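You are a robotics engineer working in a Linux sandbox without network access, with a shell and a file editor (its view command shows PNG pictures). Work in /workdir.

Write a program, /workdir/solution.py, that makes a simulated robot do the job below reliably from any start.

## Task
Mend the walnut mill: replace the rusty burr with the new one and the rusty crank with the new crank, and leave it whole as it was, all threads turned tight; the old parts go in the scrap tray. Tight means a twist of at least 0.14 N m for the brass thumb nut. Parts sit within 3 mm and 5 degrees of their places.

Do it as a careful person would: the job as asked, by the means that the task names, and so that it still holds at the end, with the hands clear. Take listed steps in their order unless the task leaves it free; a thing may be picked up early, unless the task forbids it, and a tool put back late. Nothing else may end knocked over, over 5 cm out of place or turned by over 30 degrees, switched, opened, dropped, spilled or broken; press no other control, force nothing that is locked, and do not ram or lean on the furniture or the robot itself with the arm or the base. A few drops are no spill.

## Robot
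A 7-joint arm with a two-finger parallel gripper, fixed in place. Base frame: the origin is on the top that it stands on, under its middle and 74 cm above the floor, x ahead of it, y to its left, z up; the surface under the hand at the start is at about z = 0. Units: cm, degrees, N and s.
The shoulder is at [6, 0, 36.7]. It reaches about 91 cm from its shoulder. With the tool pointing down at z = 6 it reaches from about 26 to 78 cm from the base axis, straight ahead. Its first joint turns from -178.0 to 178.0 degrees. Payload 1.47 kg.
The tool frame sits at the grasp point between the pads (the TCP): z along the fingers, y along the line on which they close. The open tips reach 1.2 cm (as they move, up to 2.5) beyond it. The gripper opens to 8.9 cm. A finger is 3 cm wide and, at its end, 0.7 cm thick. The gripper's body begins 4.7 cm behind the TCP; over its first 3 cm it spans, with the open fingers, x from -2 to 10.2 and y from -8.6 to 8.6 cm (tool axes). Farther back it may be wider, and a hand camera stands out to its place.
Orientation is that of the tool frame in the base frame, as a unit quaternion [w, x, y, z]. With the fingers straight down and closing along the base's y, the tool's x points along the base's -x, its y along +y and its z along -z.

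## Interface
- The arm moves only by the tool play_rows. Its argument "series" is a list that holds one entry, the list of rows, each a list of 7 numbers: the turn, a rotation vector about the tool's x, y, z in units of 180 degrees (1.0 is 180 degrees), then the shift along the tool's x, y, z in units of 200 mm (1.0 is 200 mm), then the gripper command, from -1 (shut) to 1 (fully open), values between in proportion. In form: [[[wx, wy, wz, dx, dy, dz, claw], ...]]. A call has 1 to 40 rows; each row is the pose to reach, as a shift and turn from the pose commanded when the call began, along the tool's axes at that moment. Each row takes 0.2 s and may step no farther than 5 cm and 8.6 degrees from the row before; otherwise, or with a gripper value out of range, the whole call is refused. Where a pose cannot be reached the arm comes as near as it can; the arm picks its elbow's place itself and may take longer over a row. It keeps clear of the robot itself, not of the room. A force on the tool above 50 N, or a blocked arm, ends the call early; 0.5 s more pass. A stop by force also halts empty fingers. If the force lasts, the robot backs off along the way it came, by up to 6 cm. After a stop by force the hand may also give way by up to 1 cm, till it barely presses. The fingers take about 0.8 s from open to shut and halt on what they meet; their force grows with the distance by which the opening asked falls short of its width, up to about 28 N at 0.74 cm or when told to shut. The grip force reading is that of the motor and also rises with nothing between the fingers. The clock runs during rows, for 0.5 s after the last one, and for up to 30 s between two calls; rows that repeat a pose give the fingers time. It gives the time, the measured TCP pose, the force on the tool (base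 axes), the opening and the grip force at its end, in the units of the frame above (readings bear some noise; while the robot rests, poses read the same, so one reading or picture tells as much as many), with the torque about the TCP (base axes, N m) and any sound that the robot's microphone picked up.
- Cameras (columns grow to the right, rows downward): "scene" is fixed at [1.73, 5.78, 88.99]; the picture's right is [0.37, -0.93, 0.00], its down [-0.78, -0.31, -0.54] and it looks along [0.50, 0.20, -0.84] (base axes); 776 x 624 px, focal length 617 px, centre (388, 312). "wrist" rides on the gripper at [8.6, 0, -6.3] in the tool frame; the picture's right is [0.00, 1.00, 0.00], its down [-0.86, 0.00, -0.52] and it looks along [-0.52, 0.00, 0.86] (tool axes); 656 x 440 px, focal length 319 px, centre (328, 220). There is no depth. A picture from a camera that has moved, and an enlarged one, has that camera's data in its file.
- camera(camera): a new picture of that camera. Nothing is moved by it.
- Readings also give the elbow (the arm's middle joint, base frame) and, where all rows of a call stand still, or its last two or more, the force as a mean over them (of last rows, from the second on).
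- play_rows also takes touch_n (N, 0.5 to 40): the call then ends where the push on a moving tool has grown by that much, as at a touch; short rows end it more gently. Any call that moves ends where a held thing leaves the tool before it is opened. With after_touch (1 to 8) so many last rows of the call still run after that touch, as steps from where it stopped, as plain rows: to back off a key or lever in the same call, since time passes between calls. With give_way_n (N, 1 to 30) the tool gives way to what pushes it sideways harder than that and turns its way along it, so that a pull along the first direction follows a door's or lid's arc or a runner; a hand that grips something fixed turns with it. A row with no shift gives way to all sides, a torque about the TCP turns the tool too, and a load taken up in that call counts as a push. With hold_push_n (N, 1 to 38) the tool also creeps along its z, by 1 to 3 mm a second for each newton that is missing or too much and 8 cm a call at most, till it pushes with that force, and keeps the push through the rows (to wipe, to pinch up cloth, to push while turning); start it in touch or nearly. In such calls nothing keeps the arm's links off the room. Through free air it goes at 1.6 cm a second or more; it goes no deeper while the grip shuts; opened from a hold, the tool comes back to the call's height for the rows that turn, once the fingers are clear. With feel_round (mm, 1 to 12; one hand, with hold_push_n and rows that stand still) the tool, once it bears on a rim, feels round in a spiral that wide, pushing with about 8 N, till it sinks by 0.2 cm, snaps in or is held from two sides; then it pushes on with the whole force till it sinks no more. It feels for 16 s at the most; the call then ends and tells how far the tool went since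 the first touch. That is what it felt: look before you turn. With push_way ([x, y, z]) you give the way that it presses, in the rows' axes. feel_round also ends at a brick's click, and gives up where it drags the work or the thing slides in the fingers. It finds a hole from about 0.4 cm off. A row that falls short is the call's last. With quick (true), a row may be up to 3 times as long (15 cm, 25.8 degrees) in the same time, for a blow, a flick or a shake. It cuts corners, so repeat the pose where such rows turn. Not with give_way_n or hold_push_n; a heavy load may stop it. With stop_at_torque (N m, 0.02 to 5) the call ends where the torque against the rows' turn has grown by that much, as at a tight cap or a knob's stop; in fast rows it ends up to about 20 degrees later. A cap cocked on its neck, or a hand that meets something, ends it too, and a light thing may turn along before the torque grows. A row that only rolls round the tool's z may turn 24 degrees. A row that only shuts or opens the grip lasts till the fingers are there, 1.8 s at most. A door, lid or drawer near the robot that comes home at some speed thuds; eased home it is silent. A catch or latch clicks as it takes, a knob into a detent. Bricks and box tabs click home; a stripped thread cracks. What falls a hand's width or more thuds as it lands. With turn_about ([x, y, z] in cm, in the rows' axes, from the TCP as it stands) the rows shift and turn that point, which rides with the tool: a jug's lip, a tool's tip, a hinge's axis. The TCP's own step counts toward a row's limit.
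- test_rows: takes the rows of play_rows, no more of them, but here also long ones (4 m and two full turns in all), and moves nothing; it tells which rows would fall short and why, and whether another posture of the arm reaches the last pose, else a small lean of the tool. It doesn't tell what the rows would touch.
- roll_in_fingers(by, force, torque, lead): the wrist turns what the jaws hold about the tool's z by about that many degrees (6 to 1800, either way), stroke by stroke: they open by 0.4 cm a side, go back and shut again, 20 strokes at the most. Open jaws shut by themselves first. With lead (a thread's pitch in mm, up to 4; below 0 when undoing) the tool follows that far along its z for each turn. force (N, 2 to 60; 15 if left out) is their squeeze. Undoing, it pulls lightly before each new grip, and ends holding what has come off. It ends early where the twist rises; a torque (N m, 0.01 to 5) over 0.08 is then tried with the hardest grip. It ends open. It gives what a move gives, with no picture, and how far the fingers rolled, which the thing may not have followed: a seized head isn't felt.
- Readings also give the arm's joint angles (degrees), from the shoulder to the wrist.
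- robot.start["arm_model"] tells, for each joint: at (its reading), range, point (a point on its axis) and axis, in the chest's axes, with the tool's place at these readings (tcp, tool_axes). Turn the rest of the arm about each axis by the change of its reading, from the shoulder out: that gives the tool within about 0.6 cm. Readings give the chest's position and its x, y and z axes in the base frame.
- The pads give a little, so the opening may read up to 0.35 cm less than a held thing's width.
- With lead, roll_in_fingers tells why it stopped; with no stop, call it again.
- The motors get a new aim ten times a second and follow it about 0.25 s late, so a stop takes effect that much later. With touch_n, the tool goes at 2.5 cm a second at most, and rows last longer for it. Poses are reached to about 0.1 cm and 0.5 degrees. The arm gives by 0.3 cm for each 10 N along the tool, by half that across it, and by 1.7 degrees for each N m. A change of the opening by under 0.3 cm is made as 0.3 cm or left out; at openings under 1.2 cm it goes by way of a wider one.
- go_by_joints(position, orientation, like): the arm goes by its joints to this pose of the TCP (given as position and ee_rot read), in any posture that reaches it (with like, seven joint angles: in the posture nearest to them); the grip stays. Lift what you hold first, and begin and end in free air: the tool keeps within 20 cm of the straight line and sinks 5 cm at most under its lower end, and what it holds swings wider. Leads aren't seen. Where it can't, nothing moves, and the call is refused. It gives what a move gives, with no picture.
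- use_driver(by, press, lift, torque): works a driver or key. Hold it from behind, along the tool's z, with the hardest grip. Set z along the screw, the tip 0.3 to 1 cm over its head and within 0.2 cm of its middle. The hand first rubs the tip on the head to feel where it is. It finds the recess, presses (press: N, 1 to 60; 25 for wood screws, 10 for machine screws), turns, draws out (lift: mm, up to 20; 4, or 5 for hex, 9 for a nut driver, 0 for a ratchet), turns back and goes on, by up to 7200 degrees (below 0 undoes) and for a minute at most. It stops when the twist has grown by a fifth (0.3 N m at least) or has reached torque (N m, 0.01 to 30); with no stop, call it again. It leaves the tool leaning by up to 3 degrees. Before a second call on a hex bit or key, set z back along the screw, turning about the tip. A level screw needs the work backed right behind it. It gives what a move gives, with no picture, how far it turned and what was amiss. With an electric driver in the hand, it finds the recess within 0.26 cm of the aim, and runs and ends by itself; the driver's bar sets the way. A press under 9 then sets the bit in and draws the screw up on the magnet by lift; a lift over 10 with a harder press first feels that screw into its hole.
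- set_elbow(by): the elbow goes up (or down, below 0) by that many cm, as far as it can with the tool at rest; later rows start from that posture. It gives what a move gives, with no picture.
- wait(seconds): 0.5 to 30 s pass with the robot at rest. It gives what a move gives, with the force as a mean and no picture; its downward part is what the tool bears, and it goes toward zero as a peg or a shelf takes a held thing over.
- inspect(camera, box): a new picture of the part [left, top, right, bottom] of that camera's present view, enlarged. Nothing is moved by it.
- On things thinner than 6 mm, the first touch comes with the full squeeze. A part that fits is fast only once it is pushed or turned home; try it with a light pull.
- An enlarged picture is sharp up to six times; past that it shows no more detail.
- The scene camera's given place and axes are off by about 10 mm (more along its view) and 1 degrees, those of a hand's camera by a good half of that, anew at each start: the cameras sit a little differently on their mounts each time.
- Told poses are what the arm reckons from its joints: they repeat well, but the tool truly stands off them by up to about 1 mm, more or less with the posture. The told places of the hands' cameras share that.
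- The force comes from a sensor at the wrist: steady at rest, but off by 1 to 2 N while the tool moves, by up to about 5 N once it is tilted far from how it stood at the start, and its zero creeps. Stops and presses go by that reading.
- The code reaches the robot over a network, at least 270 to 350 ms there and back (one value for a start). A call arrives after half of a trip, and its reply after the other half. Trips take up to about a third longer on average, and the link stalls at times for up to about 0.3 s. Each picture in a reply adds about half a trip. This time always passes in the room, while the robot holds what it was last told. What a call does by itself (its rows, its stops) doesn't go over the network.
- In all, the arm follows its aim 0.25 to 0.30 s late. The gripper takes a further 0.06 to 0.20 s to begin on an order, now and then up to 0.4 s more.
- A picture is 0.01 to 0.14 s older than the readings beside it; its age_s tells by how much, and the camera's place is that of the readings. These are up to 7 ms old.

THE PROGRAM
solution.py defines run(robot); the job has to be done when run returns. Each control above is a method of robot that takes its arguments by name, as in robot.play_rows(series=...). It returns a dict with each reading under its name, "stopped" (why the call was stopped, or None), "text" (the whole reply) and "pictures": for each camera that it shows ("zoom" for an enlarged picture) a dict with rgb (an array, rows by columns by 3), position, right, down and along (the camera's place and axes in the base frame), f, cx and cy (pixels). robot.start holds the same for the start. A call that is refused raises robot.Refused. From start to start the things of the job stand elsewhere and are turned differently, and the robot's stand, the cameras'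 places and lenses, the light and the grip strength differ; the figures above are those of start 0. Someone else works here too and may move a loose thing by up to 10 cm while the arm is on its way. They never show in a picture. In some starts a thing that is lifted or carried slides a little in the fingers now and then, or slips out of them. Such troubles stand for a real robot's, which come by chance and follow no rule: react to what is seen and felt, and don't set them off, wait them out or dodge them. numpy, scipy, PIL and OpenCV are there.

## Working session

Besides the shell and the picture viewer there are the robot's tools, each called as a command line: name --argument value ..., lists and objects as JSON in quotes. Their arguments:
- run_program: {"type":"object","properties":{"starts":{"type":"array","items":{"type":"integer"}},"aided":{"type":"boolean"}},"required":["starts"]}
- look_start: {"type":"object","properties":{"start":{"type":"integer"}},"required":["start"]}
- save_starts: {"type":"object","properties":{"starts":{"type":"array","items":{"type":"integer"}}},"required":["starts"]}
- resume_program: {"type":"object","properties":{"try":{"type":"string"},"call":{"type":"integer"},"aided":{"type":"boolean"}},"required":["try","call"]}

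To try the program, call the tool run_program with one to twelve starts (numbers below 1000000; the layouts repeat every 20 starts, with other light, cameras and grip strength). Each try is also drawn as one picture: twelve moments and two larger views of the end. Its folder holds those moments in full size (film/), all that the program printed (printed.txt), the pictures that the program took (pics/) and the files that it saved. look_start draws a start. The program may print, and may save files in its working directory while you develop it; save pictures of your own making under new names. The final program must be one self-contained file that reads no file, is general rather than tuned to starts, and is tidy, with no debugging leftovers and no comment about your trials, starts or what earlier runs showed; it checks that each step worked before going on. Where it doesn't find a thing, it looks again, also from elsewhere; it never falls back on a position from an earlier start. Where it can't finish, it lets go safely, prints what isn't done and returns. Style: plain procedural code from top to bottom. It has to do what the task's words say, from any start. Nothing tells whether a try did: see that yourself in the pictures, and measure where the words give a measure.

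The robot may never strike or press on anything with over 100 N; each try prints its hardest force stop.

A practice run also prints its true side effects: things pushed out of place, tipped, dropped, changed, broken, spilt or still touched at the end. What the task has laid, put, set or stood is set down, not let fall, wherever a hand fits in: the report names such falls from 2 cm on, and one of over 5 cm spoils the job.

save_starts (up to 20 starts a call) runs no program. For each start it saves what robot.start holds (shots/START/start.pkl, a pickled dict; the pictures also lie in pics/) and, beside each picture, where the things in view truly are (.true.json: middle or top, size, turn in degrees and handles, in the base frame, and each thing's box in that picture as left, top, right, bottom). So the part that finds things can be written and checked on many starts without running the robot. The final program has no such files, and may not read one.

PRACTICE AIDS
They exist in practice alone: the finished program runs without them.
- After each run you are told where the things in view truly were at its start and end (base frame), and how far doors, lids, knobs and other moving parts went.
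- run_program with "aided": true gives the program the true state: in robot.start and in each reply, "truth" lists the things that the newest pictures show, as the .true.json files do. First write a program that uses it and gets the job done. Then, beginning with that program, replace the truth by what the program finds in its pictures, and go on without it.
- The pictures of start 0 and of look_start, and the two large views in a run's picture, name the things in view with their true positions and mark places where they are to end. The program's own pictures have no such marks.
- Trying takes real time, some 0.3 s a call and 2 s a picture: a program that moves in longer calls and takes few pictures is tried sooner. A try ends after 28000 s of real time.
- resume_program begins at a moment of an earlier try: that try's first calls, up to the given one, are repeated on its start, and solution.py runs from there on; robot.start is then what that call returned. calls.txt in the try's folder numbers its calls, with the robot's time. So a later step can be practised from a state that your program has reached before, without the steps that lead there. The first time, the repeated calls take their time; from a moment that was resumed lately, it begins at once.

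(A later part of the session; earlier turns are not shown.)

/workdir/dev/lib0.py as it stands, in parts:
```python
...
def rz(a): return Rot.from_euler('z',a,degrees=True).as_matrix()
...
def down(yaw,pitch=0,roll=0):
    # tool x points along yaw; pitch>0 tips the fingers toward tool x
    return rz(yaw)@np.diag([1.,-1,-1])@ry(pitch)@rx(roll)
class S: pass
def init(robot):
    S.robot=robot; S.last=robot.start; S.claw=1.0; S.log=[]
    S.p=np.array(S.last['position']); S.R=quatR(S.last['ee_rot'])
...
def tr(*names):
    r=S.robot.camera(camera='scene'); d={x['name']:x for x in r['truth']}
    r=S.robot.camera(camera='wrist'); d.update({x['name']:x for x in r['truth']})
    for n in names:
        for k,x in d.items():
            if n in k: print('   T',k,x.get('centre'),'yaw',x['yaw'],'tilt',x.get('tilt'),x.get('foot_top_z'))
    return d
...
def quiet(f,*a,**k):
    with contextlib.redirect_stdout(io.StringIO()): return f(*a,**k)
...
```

resume_program --try "004_start15" --call 4 --aided true

```text
start 15: the program ran to its end; ended at 75 s after 63 calls; force stops 0; side effects: wm nut is still touched; picture: runs/016_start15/film.png
truly, at the start (base frame, cm): new burr middle [45.2, 10.0, 4.4], turned 116.0 degrees; enamel hopper middle [43.8, 26.9, 9.8], turned -135.0 degrees; new crank middle [32.6, 18.7, 2.3], turned -41.0 degrees; brass thumb nut middle [43.8, 26.9, 15.3], turned -135.0 degrees; rusty burr middle [43.8, 26.9, 9.9], turned -135.0 degrees; rusty crank middle [40.9, 24.0, 15.5], turned -135.0 degrees; scrap top [61.5, 47.4, 0.4], turned -135.0 degrees
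truly, at the end (base frame, cm): new burr middle [45.2, 10.0, 4.4], turned 116.0 degrees; enamel hopper middle [43.8, 26.9, 9.8], turned -135.0 degrees; new crank middle [32.6, 18.7, 2.3], turned -41.0 degrees; brass thumb nut middle [43.8, 26.9, 15.3], turned -67.0 degrees; rusty burr middle [43.8, 26.9, 9.9], turned -135.0 degrees; rusty crank middle [41.0, 23.8, 15.4], turned -132.0 degrees; scrap top [61.5, 47.4, 0.4], turned -135.0 degrees; scrap tray middle [61.5, 47.4, 1.4], turned -135.0 degrees; leaflet middle [71.6, 12.1, 13.3], turned -127.0 degrees
 Mz 0.11 F [2.35, -1.25, 0.1] | brass thumb nut -135.0/0 z15.3; rusty burr -135.0/0 z9.9; rusty crank -135.0/2 z15.5; []
2 yaw 29.9 Mz 0.26 F [1.79, -2.38, 0.38] | brass thumb nut -135.0/0 z15.3; rusty burr -135.0/0 z9.9; rusty crank -135.0/2 z15.5; []
3 yaw 28.2 Mz 0.42 F [2.96, -1.66, -0.01] | brass thumb nut -135.0/0 z15.3; rusty burr -135.0/0 z9.9; rusty crank -135.0/2 z15.5; []
4 yaw 26.1 Mz 0.44 F [1.44, -0.66, 0.1] | brass thumb nut -135.0/0 z15.3; rusty burr -135.0/0 z9.9; rusty crank -135.0/2 z15.5; []
 yaw 25.7 Mz 0.02 F [0.81, -1.48, 0.24] | brass thumb nut -135.0/0 z15.3; rusty burr -135.0/0 z9.9; rusty crank -135.0/2 z15.5; []
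0 yaw 28.1 Mz -0.15 F [0.31, -2.65, 0.42] | brass thumb nut -135.0/0 z15.3; rusty burr -135.0/0 z9.9; rusty crank -135.0/2 z15.5; []
1 yaw 30.9 Mz -0.19 F [0.13, -2.92, 0.79] | brass thumb nut -133.0/0 z15.3; rusty burr -135.0/0 z9.9; rusty crank -134.0/2 z15.5; []
2 yaw 33.9 Mz -0.21 F [0.2, -2.69, 0.68] | brass thumb nut -130.0/0 z15.3; rusty burr -135.0/0 z9.9; rusty crank -133.0/2 z15.5; []
3 yaw 36.7 Mz -0.21 F [0.74, -3.41, 0.96] | brass thumb nut -127.0/0 z15.3; rusty burr -135.0/0 z9.9; rusty crank -133.0/2 z15.5; []
4 yaw 40.1 Mz -0.17 F [0.49, -3.04, 0.78] | brass thumb nut -124.0/0 z15.3; rusty burr -135.0/0 z9.9; rusty crank -133.0/2 z15.5; []
5 yaw 43.1 Mz -0.15 F [0.48, -3.15, 1.0] | brass thumb nut -121.0/0 z15.3; rusty burr -135.0/0 z9.9; rusty crank -133.0/2 z15.5; []
6 yaw 46.3 Mz -0.11 F [0.37, -3.71, 0.79] | brass thumb nut -118.0/0 z15.3; rusty burr -135.0/0 z9.9; rusty crank -133.0/2 z15.5; []
7 yaw 49.3 Mz -0.06 F [0.69, -3.7, 0.92] | brass thumb nut -115.0/0 z15.3; rusty burr -135.0/0 z9.9; rusty crank -132.0/2 z15.4; []
8 yaw 57.3 Mz -0.01 F [0.33, -3.46, 0.81] | brass thumb nut -107.0/0 z15.3; rusty burr -135.0/0 z9.9; rusty crank -132.0/2 z15.4; []
9 yaw 65.1 Mz 0.0 F [0.31, -3.52, 1.0] | brass thumb nut -99.0/0 z15.3; rusty burr -135.0/0 z9.9; rusty crank -132.0/2 z15.4; []
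10 yaw 73.2 Mz -0.01 F [1.52, -3.39, 0.9] | brass thumb nut -92.0/0 z15.3; rusty burr -135.0/0 z9.9; rusty crank -132.0/2 z15.4; []
11 yaw 81.1 Mz -0.01 F [0.54, -3.53, 0.29] | brass thumb nut -83.0/0 z15.3; rusty burr -135.0/0 z9.9; rusty crank -132.0/2 z15.4; []
12 yaw 89.2 Mz -0.01 F [1.38, -3.06, 0.76] | brass thumb nut -75.0/0 z15.3; rusty burr -135.0/0 z9.9; rusty crank -132.0/2 z15.4; []
13 yaw 97.4 Mz 0.02 F [0.92, -3.1, 0.88] | brass thumb nut -67.0/0 z15.3; rusty burr -135.0/0 z9.9; rusty crank -132.0/2 z15.4; []
```

```bash
cd /workdir; cat > dev/e2.py <<'E'
def run(robot):
    init(robot); S.claw=-1
    m=np.array([43.83,26.89,0]); Z=np.array([0,0,1.]); u=rz(-135)@[1,0,0]
    p0=m+15.93*Z
    quiet(move,p0+0.3*Z,hold=2); r=robot.wait(seconds=1); F0=np.array(r['mean force']); print(F0)
    for a,du,dz,tw in TR:
        def pose(a,du,dz,tw):
            R=down(45+tw,a); piv=m+13.3*Z+1.1*rz(tw)@u
            return piv+R@down(45+tw).T@(p0-piv)+du*u+dz*Z,R
        quiet(move,*pose(a/2,0,0,tw))
        r=quiet(move,*pose(a,du,dz,tw),hold=3); F=np.array(r['mean force'])-F0
        c=robot.camera(camera='scene'); d0={x['name']:x for x in c['truth']}
        quiet(grip,3.3); robot.wait(seconds=1.5)
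        c=robot.camera(camera='scene'); d={x['name']:x for x in c['truth']}
        k='new crank'; f=lambda d:(d[k]['centre'],d[k]['yaw'],d[k]['tilt'],d.get('new burr',{}).get('yaw'),d['enamel hopper']['tilt']) if k in d else None
        print((a,du,dz,tw),'Fu %.1f Fz %.1f'%(F@u,F[2]),f(d0),'->',f(d))
        if k not in d or d[k]['centre'][2]<14: break
        t=d[k]['tilt']
        quiet(move,*pose(t,0,max(0,t-9.5)*0.075,d[k]['yaw']+135),hold=2)
        quiet(grip,0)
        quiet(move,*pose(0,0,0,0),hold=1)
        r=quiet(move,p0+0.25*Z,down(45),hold=1)
        r=quiet(move,p0-0.3*Z,touch_n=2.5,step=0.1); p0[2]=S.p[2]
E
(cat dev/lib0.py; echo 'TR=[(10.5,0.03,-0.05,3),(10,0.03,-0.05,0),(10,0.1,-0.1,0),(12,0.05,-0.1,0),(12,0.05,0.1,0),(10,-0.05,-0.05,0),(9,0.03,-0.1,4),(8,0.03,-0.1,5),(10,-0.12,-0.05,0),(8,0.1,-0.1,0)]'; cat dev/e2.py) > solution.py
```

```text
(no output)
```

resume_program --try "010_start15" --call 151 --aided true

```text
start 15: the program ran to its end; ended at 392 s after 8 calls; force stops 0; side effects: none; picture: runs/017_start15/film.png
truly, at the start (base frame, cm): new burr middle [45.2, 10.0, 4.4], turned 116.0 degrees; enamel hopper middle [43.8, 26.9, 9.8], turned -135.0 degrees; new crank middle [32.6, 18.7, 2.3], turned -41.0 degrees; brass thumb nut middle [43.8, 26.9, 15.3], turned -135.0 degrees; rusty burr middle [43.8, 26.9, 9.9], turned -135.0 degrees; rusty crank middle [40.9, 24.0, 15.5], turned -135.0 degrees; scrap top [61.5, 47.4, 0.4], turned -135.0 degrees
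truly, at the end (base frame, cm): new burr middle [43.8, 26.9, 9.9], turned 137.0 degrees; enamel hopper middle [43.9, 26.9, 9.8], turned -135.0 degrees; new crank middle [25.3, 12.8, 2.3], turned 38.0 degrees; brass thumb nut middle [30.0, 38.0, 1.0], turned -60.0 degrees; rusty burr middle [60.2, 45.9, 4.8], turned -135.0 degrees; rusty crank middle [58.5, 42.5, 2.7], turned 135.0 degrees; scrap top [61.5, 47.4, 0.4], turned -135.0 degrees; scrap tray middle [61.5, 47.4, 1.4], turned -135.0 degrees; leaflet middle [71.6, 12.1, 13.3], turned -127.0 degrees
[ 0.64  0.07 -1.02]
(10.5, 0.03, -0.05, 3) Fu -0.7 Fz 2.0 ([40.8, 23.7, 15.1], -132.0, 10, 136.0, 0) -> ([25.3, 12.8, 2.3], 38.0, 0, 137.0, 0)
```

```bash
cd /workdir; cat > dev/e1.py <<'E'
def avg(n=14):
    A=[];Fm=[]
    for i in range(n):
        r=S.robot.wait(seconds=0.8); A.append(r['force']+r['moment']); Fm.append(r['mean force'])
    A=np.array(A);Fm=np.mean(Fm,0)
    X=np.c_[np.ones(n),A[:,:2]-Fm[:2]]
    c=np.linalg.lstsq(X,A[:,3:5],rcond=None)[0]
    print('F',Fm,'M',c[0],c[1:].ravel(),(A[:,3:5]-X@c).std(0))
    return Fm,c[0]
def run(robot):
    init(robot); S.claw=-1
    Z=np.array([0,0,1.])
    quiet(move,S.p+4*Z)
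    quiet(move,[30,22,22],down(45))
    quiet(move,[30,22,3.3])
    F1,M1=avg()
    quiet(grip,3.6)
    F0,M0=avg()
    W=F0[2]-F1[2]; dM=M1-M0
    print('W',W,'dM',dM,'lever cm',np.linalg.norm(dM)/W*100)
    tr('new crank')
E
cat dev/lib0.py dev/e1.py > solution.py
```

```text
(no output)
```

resume_program --try "010_start15" --call 151 --aided true

```text
start 15: the program ran to its end; ended at 435 s after 34 calls; force stops 0; side effects: none; picture: runs/018_start15/film.png
truly, at the start (base frame, cm): new burr middle [45.2, 10.0, 4.4], turned 116.0 degrees; enamel hopper middle [43.8, 26.9, 9.8], turned -135.0 degrees; new crank middle [32.6, 18.7, 2.3], turned -41.0 degrees; brass thumb nut middle [43.8, 26.9, 15.3], turned -135.0 degrees; rusty burr middle [43.8, 26.9, 9.9], turned -135.0 degrees; rusty crank middle [40.9, 24.0, 15.5], turned -135.0 degrees; scrap top [61.5, 47.4, 0.4], turned -135.0 degrees
truly, at the end (base frame, cm): new burr middle [43.9, 26.9, 9.9], turned 135.0 degrees; enamel hopper middle [43.8, 26.9, 9.8], turned -135.0 degrees; new crank middle [27.2, 19.2, 2.3], turned -135.0 degrees; brass thumb nut middle [30.0, 38.0, 1.0], turned -60.0 degrees; rusty burr middle [60.2, 45.9, 4.8], turned -135.0 degrees; rusty crank middle [58.5, 42.5, 2.7], turned 135.0 degrees; scrap top [61.5, 47.4, 0.4], turned -135.0 degrees; scrap tray middle [61.5, 47.4, 1.4], turned -135.0 degrees; leaflet middle [71.6, 12.1, 13.3], turned -127.0 degrees
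F [ 0.621 -0.124 -0.915] M [0.037 0.055] [-0.     0.145 -0.18  -0.026] [0.005 0.007]
F [ 0.384 -0.065  0.104] M [-0.007  0.047] [-0.032  0.176 -0.123  0.01 ] [0.005 0.005]
W 1.0185714285714287 dM [0.044 0.008] lever cm 4.4146518315021614
   T new crank [27.2, 19.2, 2.3] yaw -135.0 tilt 0 [0.0, 4.5]
```

```bash
cd /workdir; cat > dev/e3.py <<'E'
def st():
    c=S.robot.camera(camera='scene'); d={x['name']:x for x in c['truth']}; k='new crank'
    return (d[k]['centre'],d[k]['yaw'],d[k]['tilt'],d[k]['foot_top_z'][0],d.get('new burr',{}).get('yaw'),d.get('new burr',{}).get('tilt'),d['enamel hopper']['tilt']) if k in d else None
m=np.array([43.83,26.89,0]); Z=np.array([0,0,1.]); u=rz(-135)@[1,0,0]; v=np.cross(Z,u)
p0=m+15.93*Z
def pose(a,du,dz,tw,dv=0):
    R=down(45+tw,a); piv=m+13.3*Z+1.1*rz(tw)@u
    return piv+R@down(45+tw).T@(p0-piv)+du*u+dz*Z+dv*v,R
def show(tag,r):
    F=np.array(r['mean force'])-S.F0; d=np.array(r['position'])-m
    print(tag,'gap',r['finger_gap'],r['grasp_force'],'u %.2f v %.2f z %.2f'%(d@u,d@v,d[2]),'Fu %.1f Fv %.1f Fz %.1f'%(F@u,F@v,F[2]),st())
def begin(robot):
    init(robot); S.claw=-1
    quiet(move,p0+0.3*Z,hold=2); r=robot.wait(seconds=1); S.F0=np.array(r['mean force'])+Z
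E
cat > dev/e1.py <<'E'
def run(robot):
    begin(robot)
    quiet(move,*pose(4,0,0,0))
    show('pose',quiet(move,*pose(9.5,0,-0.03,0),hold=3))
    for g in (2.5,2.6,2.68,2.74,2.78,2.82,2.86):
        show(g,quiet(grip,g,hold=3))
        show('shut',quiet(grip,0,hold=2))
E
cat dev/lib0.py dev/e3.py dev/e1.py > solution.py
```

```text
(no output)
```

resume_program --try "010_start15" --call 151 --aided true

```text
start 15: the program ran to its end; ended at 422 s after 33 calls; force stops 0; side effects: wm crank is still touched; picture: runs/019_start15/film.png
truly, at the start (base frame, cm): new burr middle [45.2, 10.0, 4.4], turned 116.0 degrees; enamel hopper middle [43.8, 26.9, 9.8], turned -135.0 degrees; new crank middle [32.6, 18.7, 2.3], turned -41.0 degrees; brass thumb nut middle [43.8, 26.9, 15.3], turned -135.0 degrees; rusty burr middle [43.8, 26.9, 9.9], turned -135.0 degrees; rusty crank middle [40.9, 24.0, 15.5], turned -135.0 degrees; scrap top [61.5, 47.4, 0.4], turned -135.0 degrees
truly, at the end (base frame, cm): new burr middle [43.9, 26.9, 9.9], turned 135.0 degrees; enamel hopper middle [43.9, 26.9, 9.8], turned -135.0 degrees; new crank middle [40.8, 23.8, 15.1], turned -135.0 degrees; brass thumb nut middle [30.0, 38.0, 1.0], turned -60.0 degrees; rusty burr middle [60.2, 45.9, 4.8], turned -135.0 degrees; rusty crank middle [58.5, 42.5, 2.7], turned 135.0 degrees; scrap top [61.5, 47.4, 0.4], turned -135.0 degrees; scrap tray middle [61.5, 47.4, 1.4], turned -135.0 degrees; leaflet middle [71.6, 12.1, 13.3], turned -127.0 degrees
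pose gap 2.81 28.1 u 0.40 v 0.01 z 16.08 Fu -0.1 Fv 0.0 Fz -0.5 ([40.8, 23.8, 15.1], -135.0, 9, 11.9, 135.0, 0, 0)
2.5 gap 2.81 17.2 u 0.44 v -0.04 z 16.08 Fu -0.7 Fv 0.2 Fz -0.2 ([40.7, 23.8, 15.1], -135.0, 9, 11.9, 135.0, 0, 0)
shut gap 2.81 27.8 u 0.44 v -0.04 z 16.08 Fu -0.4 Fv -0.0 Fz 0.2 ([40.7, 23.8, 15.1], -135.0, 9, 11.9, 135.0, 0, 0)
2.6 gap 2.81 16.9 u 0.43 v -0.04 z 16.08 Fu -0.2 Fv 0.0 Fz 0.2 ([40.7, 23.8, 15.1], -135.0, 9, 11.9, 135.0, 0, 0)
shut gap 2.81 27.9 u 0.43 v -0.04 z 16.08 Fu -0.2 Fv -0.0 Fz 0.2 ([40.7, 23.8, 15.1], -135.0, 9, 11.9, 135.0, 0, 0)
2.68 gap 2.81 16.4 u 0.42 v -0.04 z 16.08 Fu -0.2 Fv 0.0 Fz 0.1 ([40.7, 23.8, 15.1], -135.0, 9, 11.9, 135.0, 0, 0)
shut gap 2.81 27.9 u 0.42 v -0.04 z 16.08 Fu -0.2 Fv 0.0 Fz 0.2 ([40.7, 23.8, 15.1], -135.0, 9, 11.9, 135.0, 0, 0)
2.74 gap 2.81 0.3 u 0.44 v -0.03 z 16.06 Fu -0.1 Fv -0.1 Fz -0.1 ([40.8, 23.8, 15.1], -135.0, 10, 11.9, 135.0, 0, 0)
shut gap 2.81 26.9 u 0.44 v -0.01 z 16.06 Fu -0.0 Fv 0.0 Fz -0.2 ([40.8, 23.8, 15.1], -135.0, 10, 11.9, 135.0, 0, 0)
2.78 gap 2.81 0.7 u 0.44 v -0.03 z 16.06 Fu -0.1 Fv -0.1 Fz -0.2 ([40.7, 23.8, 15.1], -135.0, 10, 11.9, 135.0, 0, 0)
shut gap 2.81 26.8 u 0.45 v -0.02 z 16.06 Fu -0.1 Fv -0.2 Fz -0.1 ([40.7, 23.8, 15.1], -135.0, 10, 11.9, 135.0, 0, 0)
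2.82 gap 2.88 0.0 u 0.44 v -0.03 z 16.05 Fu -0.0 Fv -0.1 Fz -0.1 ([40.8, 23.8, 15.1], -135.0, 10, 11.9, 135.0, 0, 0)
shut gap 2.81 27.7 u 0.44 v -0.03 z 16.06 Fu -0.0 Fv -0.1 Fz -0.1 ([40.8, 23.8, 15.1], -135.0, 10, 11.9, 135.0, 0, 0)
2.86 gap 2.88 0.1 u 0.44 v -0.03 z 16.05 Fu -0.0 Fv -0.1 Fz -0.1 ([40.8, 23.8, 15.1], -135.0, 10, 11.9, 135.0, 0, 0)
shut gap 2.81 28.0 u 0.45 v -0.02 z 16.05 Fu 0.0 Fv -0.1 Fz -0.1 ([40.8, 23.8, 15.1], -135.0, 10, 11.9, 135.0, 0, 0)
```

```bash
cd /workdir; cat > dev/e1.py <<'E'
def run(robot):
    begin(robot)
    quiet(move,*pose(4,0,0,0))
    show('pose',quiet(move,*pose(9.5,0,-0.03,0),hold=3))
    for dv in (0.15,0.3,0.4):
        show(dv,quiet(move,*pose(9.5,0,-0.03,0,dv),hold=3))
    show('open',quiet(grip,3.0,hold=3))
    for dv in (0.35,0.3,0.25,0.2,0.15,0.1,0.05,0):
        show(dv,quiet(move,*pose(9.5,0,-0.03,0,dv),hold=3))
    show('open',quiet(grip,4.0,hold=3))
E
cat dev/lib0.py dev/e3.py dev/e1.py > solution.py
```

```text
(no output)
```

resume_program --try "010_start15" --call 151 --aided true

```text
start 15: the program ran to its end; ended at 418 s after 31 calls; force stops 0; side effects: none; picture: runs/020_start15/film.png
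truly, at the start (base frame, cm): new burr middle [45.2, 10.0, 4.4], turned 116.0 degrees; enamel hopper middle [43.8, 26.9, 9.8], turned -135.0 degrees; new crank middle [32.6, 18.7, 2.3], turned -41.0 degrees; brass thumb nut middle [43.8, 26.9, 15.3], turned -135.0 degrees; rusty burr middle [43.8, 26.9, 9.9], turned -135.0 degrees; rusty crank middle [40.9, 24.0, 15.5], turned -135.0 degrees; scrap top [61.5, 47.4, 0.4], turned -135.0 degrees
truly, at the end (base frame, cm): new burr middle [43.9, 26.8, 9.9], turned 135.0 degrees; enamel hopper middle [43.8, 26.9, 9.8], turned -135.0 degrees; new crank middle [40.9, 23.7, 15.1], turned -135.0 degrees; brass thumb nut middle [30.0, 38.0, 1.0], turned -60.0 degrees; rusty burr middle [60.2, 45.9, 4.8], turned -135.0 degrees; rusty crank middle [58.5, 42.5, 2.7], turned 135.0 degrees; scrap top [61.5, 47.4, 0.4], turned -135.0 degrees; scrap tray middle [61.5, 47.4, 1.4], turned -135.0 degrees; leaflet middle [71.6, 12.1, 13.3], turned -127.0 degrees
pose gap 2.81 28.1 u 0.40 v 0.01 z 16.08 Fu -0.1 Fv 0.0 Fz -0.5 ([40.8, 23.8, 15.1], -135.0, 9, 11.9, 135.0, 0, 0)
0.15 gap 2.81 28.1 u 0.45 v 0.16 z 16.07 Fu -0.6 Fv -0.5 Fz -0.3 ([40.9, 23.7, 15.1], -135.0, 9, 11.9, 135.0, 0, 0)
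0.3 gap 2.81 28.1 u 0.43 v 0.21 z 16.07 Fu -0.1 Fv -2.6 Fz 0.5 ([40.9, 23.7, 15.1], -135.0, 9, 11.9, 135.0, 0, 0)
0.4 gap 2.81 27.6 u 0.43 v 0.21 z 16.07 Fu -1.0 Fv -4.3 Fz 0.3 ([40.9, 23.7, 15.0], -135.0, 9, 11.9, 135.0, 0, 0)
open gap 2.95 0.1 u 0.46 v 0.23 z 16.05 Fu -0.0 Fv -0.4 Fz 0.1 ([40.9, 23.7, 15.1], -135.0, 10, 11.9, 135.0, 0, 0)
0.35 gap 3.0 1.1 u 0.45 v 0.30 z 16.05 Fu 0.1 Fv -2.1 Fz 0.3 ([40.9, 23.7, 15.1], -135.0, 10, 11.9, 135.0, 0, 0)
0.3 gap 3.0 0.3 u 0.45 v 0.28 z 16.05 Fu 0.1 Fv -1.7 Fz 0.2 ([40.9, 23.7, 15.1], -135.0, 10, 11.9, 135.0, 0, 0)
0.25 gap 3.0 0.9 u 0.45 v 0.28 z 16.05 Fu 0.1 Fv -1.2 Fz 0.2 ([40.9, 23.7, 15.1], -135.0, 10, 11.9, 135.0, 0, 0)
0.2 gap 2.95 0.0 u 0.47 v 0.17 z 16.08 Fu -0.1 Fv -0.4 Fz -0.0 ([40.9, 23.7, 15.1], -135.0, 10, 11.9, 135.0, 0, 0)
0.15 gap 2.95 0.0 u 0.47 v 0.18 z 16.08 Fu -0.1 Fv -0.4 Fz -0.0 ([40.9, 23.7, 15.1], -135.0, 10, 11.9, 135.0, 0, 0)
0.1 gap 2.95 0.0 u 0.47 v 0.18 z 16.08 Fu -0.1 Fv -0.4 Fz 0.1 ([40.9, 23.7, 15.1], -135.0, 10, 11.9, 135.0, 0, 0)
0.05 gap 2.95 0.1 u 0.48 v 0.04 z 16.06 Fu -0.1 Fv 0.1 Fz 0.2 ([40.9, 23.7, 15.1], -135.0, 10, 11.9, 135.0, 0, 0)
0 gap 2.95 0.1 u 0.48 v 0.04 z 16.05 Fu -0.0 Fv 0.1 Fz 0.2 ([40.9, 23.7, 15.1], -135.0, 10, 11.9, 135.0, 0, 0)
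open gap 3.96 0.1 u 0.48 v 0.04 z 16.05 Fu 0.0 Fv -0.1 Fz 0.3 ([40.9, 23.7, 15.1], -135.0, 11, 11.8, 135.0, 0, 0)
```

```bash
cd /workdir; cat > dev/e2.py <<'E'
def run(robot):
    global p0
    begin(robot)
    for a,du,dz,tw,gs in TR:
        quiet(move,*pose(a/2,0,0,tw))
        r=quiet(move,*pose(a,du,dz,tw),hold=3); F=np.array(r['mean force'])-S.F0
        s0=st()
        for g in gs: quiet(grip,g,hold=1)
        robot.wait(seconds=2)
        s=st()
        print((a,du,dz,tw,gs),'Fu %.1f Fz %.1f'%(F@u,F[2]),s0[1:5],'->',s and s[1:5])
        if s is None or s[0][2]<14: break
        t=s[2]
        quiet(move,*pose(t,0,max(0,t-9.5)*0.075,0),hold=2)
        quiet(grip,0)
        quiet(move,*pose(0,0,0.05,0),hold=1)
        r=quiet(move,p0+0.25*Z,down(45),hold=1)
        r=quiet(move,p0-0.3*Z,touch_n=2.5,step=0.1); p0[2]=S.p[2]
E
(cat dev/lib0.py dev/e3.py; echo 'P=[3.3];G=[2.78,3.1,3.5]
TR=[(11,0.03,0,0,P),(10,0.03,-0.05,0,P),(11,0.1,-0.05,0,P),(12,0.05,0,0,P),(11,-0.05,-0.05,0,P),(10,-0.1,-0.05,0,G),(12,0.05,0.15,0,G),(10,0,-0.05,2,G),(10,0,-0.05,-2,G),(8.5,0,-0.05,0,G),(7,0,-0.05,0,G)]'; cat dev/e2.py) > solution.py
```

```text
(no output)
```

resume_program --try "010_start15" --call 151 --aided true

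```text
start 15: the program ran to its end; ended at 409 s after 19 calls; force stops 0; side effects: none; picture: runs/021_start15/film.png
truly, at the start (base frame, cm): new burr middle [45.2, 10.0, 4.4], turned 116.0 degrees; enamel hopper middle [43.8, 26.9, 9.8], turned -135.0 degrees; new crank middle [32.6, 18.7, 2.3], turned -41.0 degrees; brass thumb nut middle [43.8, 26.9, 15.3], turned -135.0 degrees; rusty burr middle [43.8, 26.9, 9.9], turned -135.0 degrees; rusty crank middle [40.9, 24.0, 15.5], turned -135.0 degrees; scrap top [61.5, 47.4, 0.4], turned -135.0 degrees
truly, at the end (base frame, cm): new burr middle [43.8, 26.9, 9.9], turned 135.0 degrees; enamel hopper middle [43.9, 26.9, 9.8], turned -135.0 degrees; new crank middle [29.3, 10.8, 1.6], turned 39.0 degrees; brass thumb nut middle [30.0, 38.0, 1.0], turned -60.0 degrees; rusty burr middle [60.2, 45.9, 4.8], turned -135.0 degrees; rusty crank middle [58.5, 42.5, 2.7], turned 135.0 degrees; scrap top [61.5, 47.4, 0.4], turned -135.0 degrees; scrap tray middle [61.5, 47.4, 1.4], turned -135.0 degrees; leaflet middle [71.6, 12.1, 13.3], turned -127.0 degrees
(11, 0.03, 0, 0, [3.3]) Fu -0.7 Fz 1.7 (-135.0, 11, 11.8, 135.0) -> (-135.0, 13, 11.6, 135.0)
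(10, 0.03, -0.05, 0, [3.3]) Fu -1.3 Fz 0.4 (-135.0, 10, 11.8, 135.0) -> (39.0, 78, -0.7, 135.0)
```

```bash
cd /workdir; (cat dev/lib0.py dev/e3.py; echo 'P=[3.3];G=[2.78,3.1,3.5]
TR=[(9.5,-0.3,-0.05,0,G),(9.5,-0.3,-0.05,0,P),(10.5,-0.3,0,0,P),(9.5,-0.2,-0.05,0,P),(10.5,-0.2,0,0,P),(9.5,-0.13,-0.05,0,P),(10.5,-0.13,0,0,P),(8.5,-0.25,-0.05,0,P),(9.5,-0.06,-0.05,0,P),(7,-0.25,-0.05,0,P)]'; cat dev/e2.py) > solution.py
```

```text
(no output)
```

resume_program --try "010_start15" --call 151 --aided true

```text
start 15: the program ran to its end; ended at 396 s after 10 calls; force stops 0; side effects: none; picture: runs/022_start15/film.png
truly, at the start (base frame, cm): new burr middle [45.2, 10.0, 4.4], turned 116.0 degrees; enamel hopper middle [43.8, 26.9, 9.8], turned -135.0 degrees; new crank middle [32.6, 18.7, 2.3], turned -41.0 degrees; brass thumb nut middle [43.8, 26.9, 15.3], turned -135.0 degrees; rusty burr middle [43.8, 26.9, 9.9], turned -135.0 degrees; rusty crank middle [40.9, 24.0, 15.5], turned -135.0 degrees; scrap top [61.5, 47.4, 0.4], turned -135.0 degrees
truly, at the end (base frame, cm): new burr middle [43.9, 26.9, 9.9], turned 135.0 degrees; enamel hopper middle [43.8, 26.9, 9.8], turned -135.0 degrees; new crank middle [26.8, 9.2, 1.3], turned 48.0 degrees; brass thumb nut middle [30.0, 38.0, 1.0], turned -60.0 degrees; rusty burr middle [60.2, 45.9, 4.8], turned -135.0 degrees; rusty crank middle [58.5, 42.5, 2.7], turned 135.0 degrees; scrap top [61.5, 47.4, 0.4], turned -135.0 degrees; scrap tray middle [61.5, 47.4, 1.4], turned -135.0 degrees; leaflet middle [71.6, 12.1, 13.3], turned -127.0 degrees
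(9.5, -0.3, -0.05, 0, [2.78, 3.1, 3.5]) Fu 3.0 Fz 1.7 (-135.0, 9, 12.0, 135.0) -> (48.0, 90, -0.2, 135.0)
```

```bash
cd /workdir; cat > dev/e2.py <<'E'
def run(robot):
    global p0
    begin(robot)
    for a,du,dz,tw,gs in TR:
        r=quiet(move,*pose(0,0,0,tw),hold=1)
        quiet(move,*pose(a/2,0,0,tw))
        r=quiet(move,*pose(a,du,dz,tw),hold=3); F=np.array(r['mean force'])-S.F0
        s0=st()
        for g in gs: quiet(grip,g,hold=1)
        s1=st()
        robot.wait(seconds=5)
        s=st()
        print((a,du,dz,tw,gs),'Fu %.1f Fz %.1f Mz %.2f'%(F@u,F[2],r['moment'][2]),s0[1:5],'->',s1 and s1[1:5],s and s[1:5])
        if s is None or s[0][2]<14: break
        t=s[2]
        quiet(move,*pose(t,0,max(0,t-9.5)*0.075,s[1]+135),hold=2)
        quiet(grip,0)
        quiet(move,*pose(0,0,0.05,0),hold=1)
        quiet(move,*pose(0,0,0.05,-7.5),hold=1)
        r=quiet(move,p0+0.25*Z,down(45),hold=1)
        r=quiet(move,p0-0.3*Z,touch_n=2.5,step=0.1); p0[2]=S.p[2]
E
(cat dev/lib0.py dev/e3.py; echo 'P=[3.3];G=[2.78,3.1,3.5]
TR=[(6,0,-0.05,9,G),(4,0,-0.05,9,G),(8,0,-0.05,8,G),(6,0,-0.05,9,P),(3,0,-0.05,9,P),(9,0,-0.05,8,P),(6,0.08,-0.05,9,P),(6,-0.08,-0.05,9,P),(1,0,-0.05,9,P)]'; cat dev/e2.py) > solution.py
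```

```text
(no output)
```

resume_program --try "010_start15" --call 151 --aided true

```text
start 15: the program ran to its end; ended at 401 s after 12 calls; force stops 0; side effects: none; picture: runs/023_start15/film.png
truly, at the start (base frame, cm): new burr middle [45.2, 10.0, 4.4], turned 116.0 degrees; enamel hopper middle [43.8, 26.9, 9.8], turned -135.0 degrees; new crank middle [32.6, 18.7, 2.3], turned -41.0 degrees; brass thumb nut middle [43.8, 26.9, 15.3], turned -135.0 degrees; rusty burr middle [43.8, 26.9, 9.9], turned -135.0 degrees; rusty crank middle [40.9, 24.0, 15.5], turned -135.0 degrees; scrap top [61.5, 47.4, 0.4], turned -135.0 degrees
truly, at the end (base frame, cm): new burr middle [43.8, 26.9, 9.9], turned 141.0 degrees; enamel hopper middle [43.8, 26.9, 9.8], turned -135.0 degrees; new crank middle [31.4, 11.5, 1.3], turned 67.0 degrees; brass thumb nut middle [30.0, 38.0, 1.0], turned -60.0 degrees; rusty burr middle [60.2, 45.9, 4.8], turned -135.0 degrees; rusty crank middle [58.5, 42.5, 2.7], turned 135.0 degrees; scrap top [61.5, 47.4, 0.4], turned -135.0 degrees; scrap tray middle [61.5, 47.4, 1.4], turned -135.0 degrees; leaflet middle [71.6, 12.1, 13.3], turned -127.0 degrees
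(6, 0, -0.05, 9, [2.78, 3.1, 3.5]) Fu 0.6 Fz -0.0 Mz 0.03 (-126.0, 6, 12.4, 140.0) -> (67.0, 90, -0.2, 141.0) (67.0, 90, -0.2, 141.0)
```

```bash
cd /workdir; ls; ls dev runs; cat dev/lib0.py; cat dev/e3.py; cat dev/e2.py; cat dev/kin.py
```

```text
dev
pics
runs
shots
solution.py
start0
dev:
e1.py
e2.py
e3.py
kin.py
lib0.py
m0.png
m1.png
mont.py

runs:
002_start15
003_start15
004_start15
005_start15
006_start15
007_start15
008_start15
009_start15
010_start15
011_start15
012_start15
013_start15
014_start15
015_start15
016_start15
017_start15
018_start15
019_start15
020_start15
021_start15
022_start15
023_start15
import numpy as np, pickle, json, os
from scipy.spatial.transform import Rotation as Rot
np.set_printoptions(precision=3,suppress=True,linewidth=160)
def quatR(q): return Rot.from_quat([q[1],q[2],q[3],q[0]]).as_matrix()
def Rquat(R):
    x,y,z,w=Rot.from_matrix(R).as_quat(); return [w,x,y,z]
def rz(a): return Rot.from_euler('z',a,degrees=True).as_matrix()
def ry(a): return Rot.from_euler('y',a,degrees=True).as_matrix()
def rx(a): return Rot.from_euler('x',a,degrees=True).as_matrix()
def down(yaw,pitch=0,roll=0):
    # tool x points along yaw; pitch>0 tips the fingers toward tool x
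    return rz(yaw)@np.diag([1.,-1,-1])@ry(pitch)@rx(roll)
class S: pass
def init(robot):
    S.robot=robot; S.last=robot.start; S.claw=1.0; S.log=[]
    S.p=np.array(S.last['position']); S.R=quatR(S.last['ee_rot'])
def note(r,tag=''):
    S.last=r
    R=quatR(r['ee_rot'])
    print(tag,'t',r['time_s'],'p',r['position'],'yaw %.1f'%np.degrees(np.arctan2(R[1,0],R[0,0])),'F',r['force'],'M',r['moment'],'gap',r['finger_gap'],r['grasp_force'],'q',np.round(r['joint angles']).astype(int).tolist(),r['stopped'] or '')
    return r
def sync():
    S.p=np.array(S.last['position']); S.R=quatR(S.last['ee_rot'])
def rows_to(p,R,claw,step=4.0,turn=8.0,hold=0):
    d=S.R.T@(np.array(p)-S.p); w=Rot.from_matrix(S.R.T@R).as_rotvec(degrees=True)
    n=max(1,int(np.ceil(max(np.linalg.norm(d)/step,np.linalg.norm(w)/turn))))
    rows=[[*(w*k/n/180),*(d*k/n/20),claw] for k in range(1,n+1)]
    return [[float(x) for x in r] for r in rows+[rows[-1]]*hold]
def move(p=None,R=None,claw=None,step=4.0,hold=0,tag='move',**kw):
    p=S.p if p is None else np.array(p,float); R=S.R if R is None else R
    if claw is not None: S.claw=claw
    r=S.robot.play_rows(series=[rows_to(p,R,S.claw,step,hold=hold)],**kw)
    note(r,tag)
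    if r['stopped'] or kw.get('hold_push_n') or kw.get('give_way_n') or np.linalg.norm(p-r['position'])>0.6: sync()
    else: S.p,S.R=p,R
    return r
def jgo(p,R,like=None):
    kw={} if like is None else {'like':[float(x) for x in like]}
    r=S.robot.go_by_joints(position=[float(x) for x in p],orientation=[float(x) for x in Rquat(R)],**kw)
    note(r,'jgo'); S.p,S.R=np.array(p,float),R
    return r
def gap2claw(g): return float(np.clip(g/8.9*2-1,-1,1))
def proj(pic,P):
    d=np.array(P,float)-pic['position']; z=d@pic['along']
    return np.stack([pic['cx']+pic['f']*(d@pic['right'])/z,pic['cy']+pic['f']*(d@pic['down'])/z],-1)
def keep(r,name):
    S.log.append((name,{k:v for k,v in r.items()})); pickle.dump(S.log,open('log.pkl','wb'))
def snap(cam='wrist',name=''):
    r=S.robot.camera(camera=cam); keep(r,name); return r['pictures'][cam]
def zoom(pic,P,rad,cam='wrist',name=''):
    u=proj(pic,P); z=(np.array(P)-pic['position'])@pic['along']; h=pic['f']*rad/z
    H,W=pic['rgb'].shape[:2]
    box=[max(0,u[0]-h*W/H),max(0,u[1]-h),min(W,u[0]+h*W/H),min(H,u[1]+h)]
    r=S.robot.inspect(camera=cam,box=[int(round(b)) for b in box]); keep(r,name); return r['pictures']['zoom']
def truth(name,r=None):
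    t=(r or S.robot.start)['truth']
    if isinstance(t,dict): t=t['things']
    for x in t:
        if x['name']==name: return x
def extra(r):
    skip=('time_s','position','ee_rot','force','moment','finger_gap','grasp_force','joint angles','elbow','chest','joints allow')
    t=[l for l in r['text'].split('\n') if not l.startswith(skip)]
    if t: print('   >>',' | '.join(t))
def tr(*names):
    r=S.robot.camera(camera='scene'); d={x['name']:x for x in r['truth']}
    r=S.robot.camera(camera='wrist'); d.update({x['name']:x for x in r['truth']})
    for n in names:
        for k,x in d.items():
            if n in k: print('   T',k,x.get('centre'),'yaw',x['yaw'],'tilt',x.get('tilt'),x.get('foot_top_z'))
    return d
def tip(g): return 1.2+np.sqrt(5.5**2-(3.5465-(8.89-g)/2)**2)-4.204
def roll(**kw):
    r=S.robot.roll_in_fingers(**kw); note(r,'roll'); extra(r); sync(); S.claw=gap2claw(r['finger_gap']); return r
def spin(deg,claw=None,step=24,**kw):
    if claw is not None: S.claw=claw
    n=int(np.ceil(abs(deg)/step))
    rows=[[0,0,deg*k/n/180,0,0,0,S.claw] for k in range(1,n+1)]
    r=S.robot.play_rows(series=[rows],**kw); note(r,'spin'); extra(r)
    if r['stopped']: sync()
    else: S.R=S.R@rz(deg)
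    return r
def grip(g,hold=0):
    S.claw=-1 if g<=0 else gap2claw(g)
    r=S.robot.play_rows(series=[[[0,0,0,0,0,0,S.claw]]*(1+hold)]); note(r,'grip'); extra(r); return r
def feel(n=4):
    F=[];M=[]
    for i in range(n):
        r=S.robot.wait(seconds=0.5); F.append(r['mean force']); M.append(r['moment'])
    print('   feel F',np.mean(F,0),'M',np.mean(M,0),np.std(M,0)/n**.5)
import io,contextlib
def quiet(f,*a,**k):
    with contextlib.redirect_stdout(io.StringIO()): return f(*a,**k)
def brief(tag=''):
    r=S.robot.wait(seconds=0.5); S.last=r
    c=S.robot.camera(camera='scene'); d={x['name']:x for x in c['truth']}
    R=quatR(r['ee_rot'])
    print(tag,'yaw %.1f'%np.degrees(np.arctan2(R[1,0],R[0,0])),'Mz',r['moment'][2],'F',r['mean force'],'|',*['%s %s/%s z%s;'%(k,x['yaw'],x['tilt'],x['centre'][2]) for k,x in d.items() if 'centre' in x and x['centre'][2]>9 and k not in('leaflet','enamel hopper')],[l for l in r['text'].split('\n') if 'sound' in l or 'heard' in l])
def st():
    c=S.robot.camera(camera='scene'); d={x['name']:x for x in c['truth']}; k='new crank'
    return (d[k]['centre'],d[k]['yaw'],d[k]['tilt'],d[k]['foot_top_z'][0],d.get('new burr',{}).get('yaw'),d.get('new burr',{}).get('tilt'),d['enamel hopper']['tilt']) if k in d else None
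m=np.array([43.83,26.89,0]); Z=np.array([0,0,1.]); u=rz(-135)@[1,0,0]; v=np.cross(Z,u)
p0=m+15.93*Z
def pose(a,du,dz,tw,dv=0):
    R=down(45+tw,a); piv=m+13.3*Z+1.1*rz(tw)@u
    return piv+R@down(45+tw).T@(p0-piv)+du*u+dz*Z+dv*v,R
def show(tag,r):
    F=np.array(r['mean force'])-S.F0; d=np.array(r['position'])-m
    print(tag,'gap',r['finger_gap'],r['grasp_force'],'u %.2f v %.2f z %.2f'%(d@u,d@v,d[2]),'Fu %.1f Fv %.1f Fz %.1f'%(F@u,F@v,F[2]),st())
def begin(robot):
    init(robot); S.claw=-1
    quiet(move,p0+0.3*Z,hold=2); r=robot.wait(seconds=1); S.F0=np.array(r['mean force'])+Z
def run(robot):
    global p0
    begin(robot)
    for a,du,dz,tw,gs in TR:
        r=quiet(move,*pose(0,0,0,tw),hold=1)
        quiet(move,*pose(a/2,0,0,tw))
        r=quiet(move,*pose(a,du,dz,tw),hold=3); F=np.array(r['mean force'])-S.F0
        s0=st()
        for g in gs: quiet(grip,g,hold=1)
        s1=st()
        robot.wait(seconds=5)
        s=st()
        print((a,du,dz,tw,gs),'Fu %.1f Fz %.1f Mz %.2f'%(F@u,F[2],r['moment'][2]),s0[1:5],'->',s1 and s1[1:5],s and s[1:5])
        if s is None or s[0][2]<14: break
        t=s[2]
        quiet(move,*pose(t,0,max(0,t-9.5)*0.075,s[1]+135),hold=2)
        quiet(grip,0)
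        quiet(move,*pose(0,0,0.05,0),hold=1)
        quiet(move,*pose(0,0,0.05,-7.5),hold=1)
        r=quiet(move,p0+0.25*Z,down(45),hold=1)
        r=quiet(move,p0-0.3*Z,touch_n=2.5,step=0.1); p0[2]=S.p[2]
import pickle,numpy as np,glob
from scipy.spatial.transform import Rotation as Rot
np.set_printoptions(precision=2,suppress=True,linewidth=160)
def fk(am,q,chest=np.array([0,0,36.7])):
    R=np.eye(3);t=np.zeros(3);P=[];A=[]
    for p,a,d in zip(am['point'],am['axis'],np.radians(np.array(q)-am['at'])):
        p=np.array(p);a=np.array(a)/np.linalg.norm(a)
        P.append(R@p+t+chest);A.append(R@a)
        r=Rot.from_rotvec(a*d).as_matrix(); t=R@(p-r@p)+t; R=R@r
    return R@np.array(am['tcp'])+t+chest,R@np.array(am['tool_axes']).T,np.array(P),np.array(A)
if __name__=='__main__':
    d=pickle.load(open('shots/15/start.pkl','rb'));am=d['arm_model']
    print(fk(am,np.zeros(7)))
    for f in sorted(glob.glob('runs/00[378]*/log.pkl')):
        for n,r in pickle.load(open(f,'rb')):
            if 'wrist' in r['pictures']:
                p,R,_,_=fk(am,r['joint angles']);q=r['ee_rot'];Rm=Rot.from_quat([*q[1:],q[0]]).as_matrix()
                c=r['pictures']['wrist'];Rc=np.array([c['right'],c['down'],c['along']]).T
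                print(p-r['position'],Rot.from_matrix(R.T@Rm).as_rotvec(degrees=True),Rm.T@(c['position']-r['position']),np.round(Rm.T@Rc[:,2],4).tolist())
    for s in (0,1,4,9):
        am=pickle.load(open(f'shots/{s}/start.pkl','rb'))['arm_model'];print(fk(am,np.zeros(7))[0],am['range'])
```

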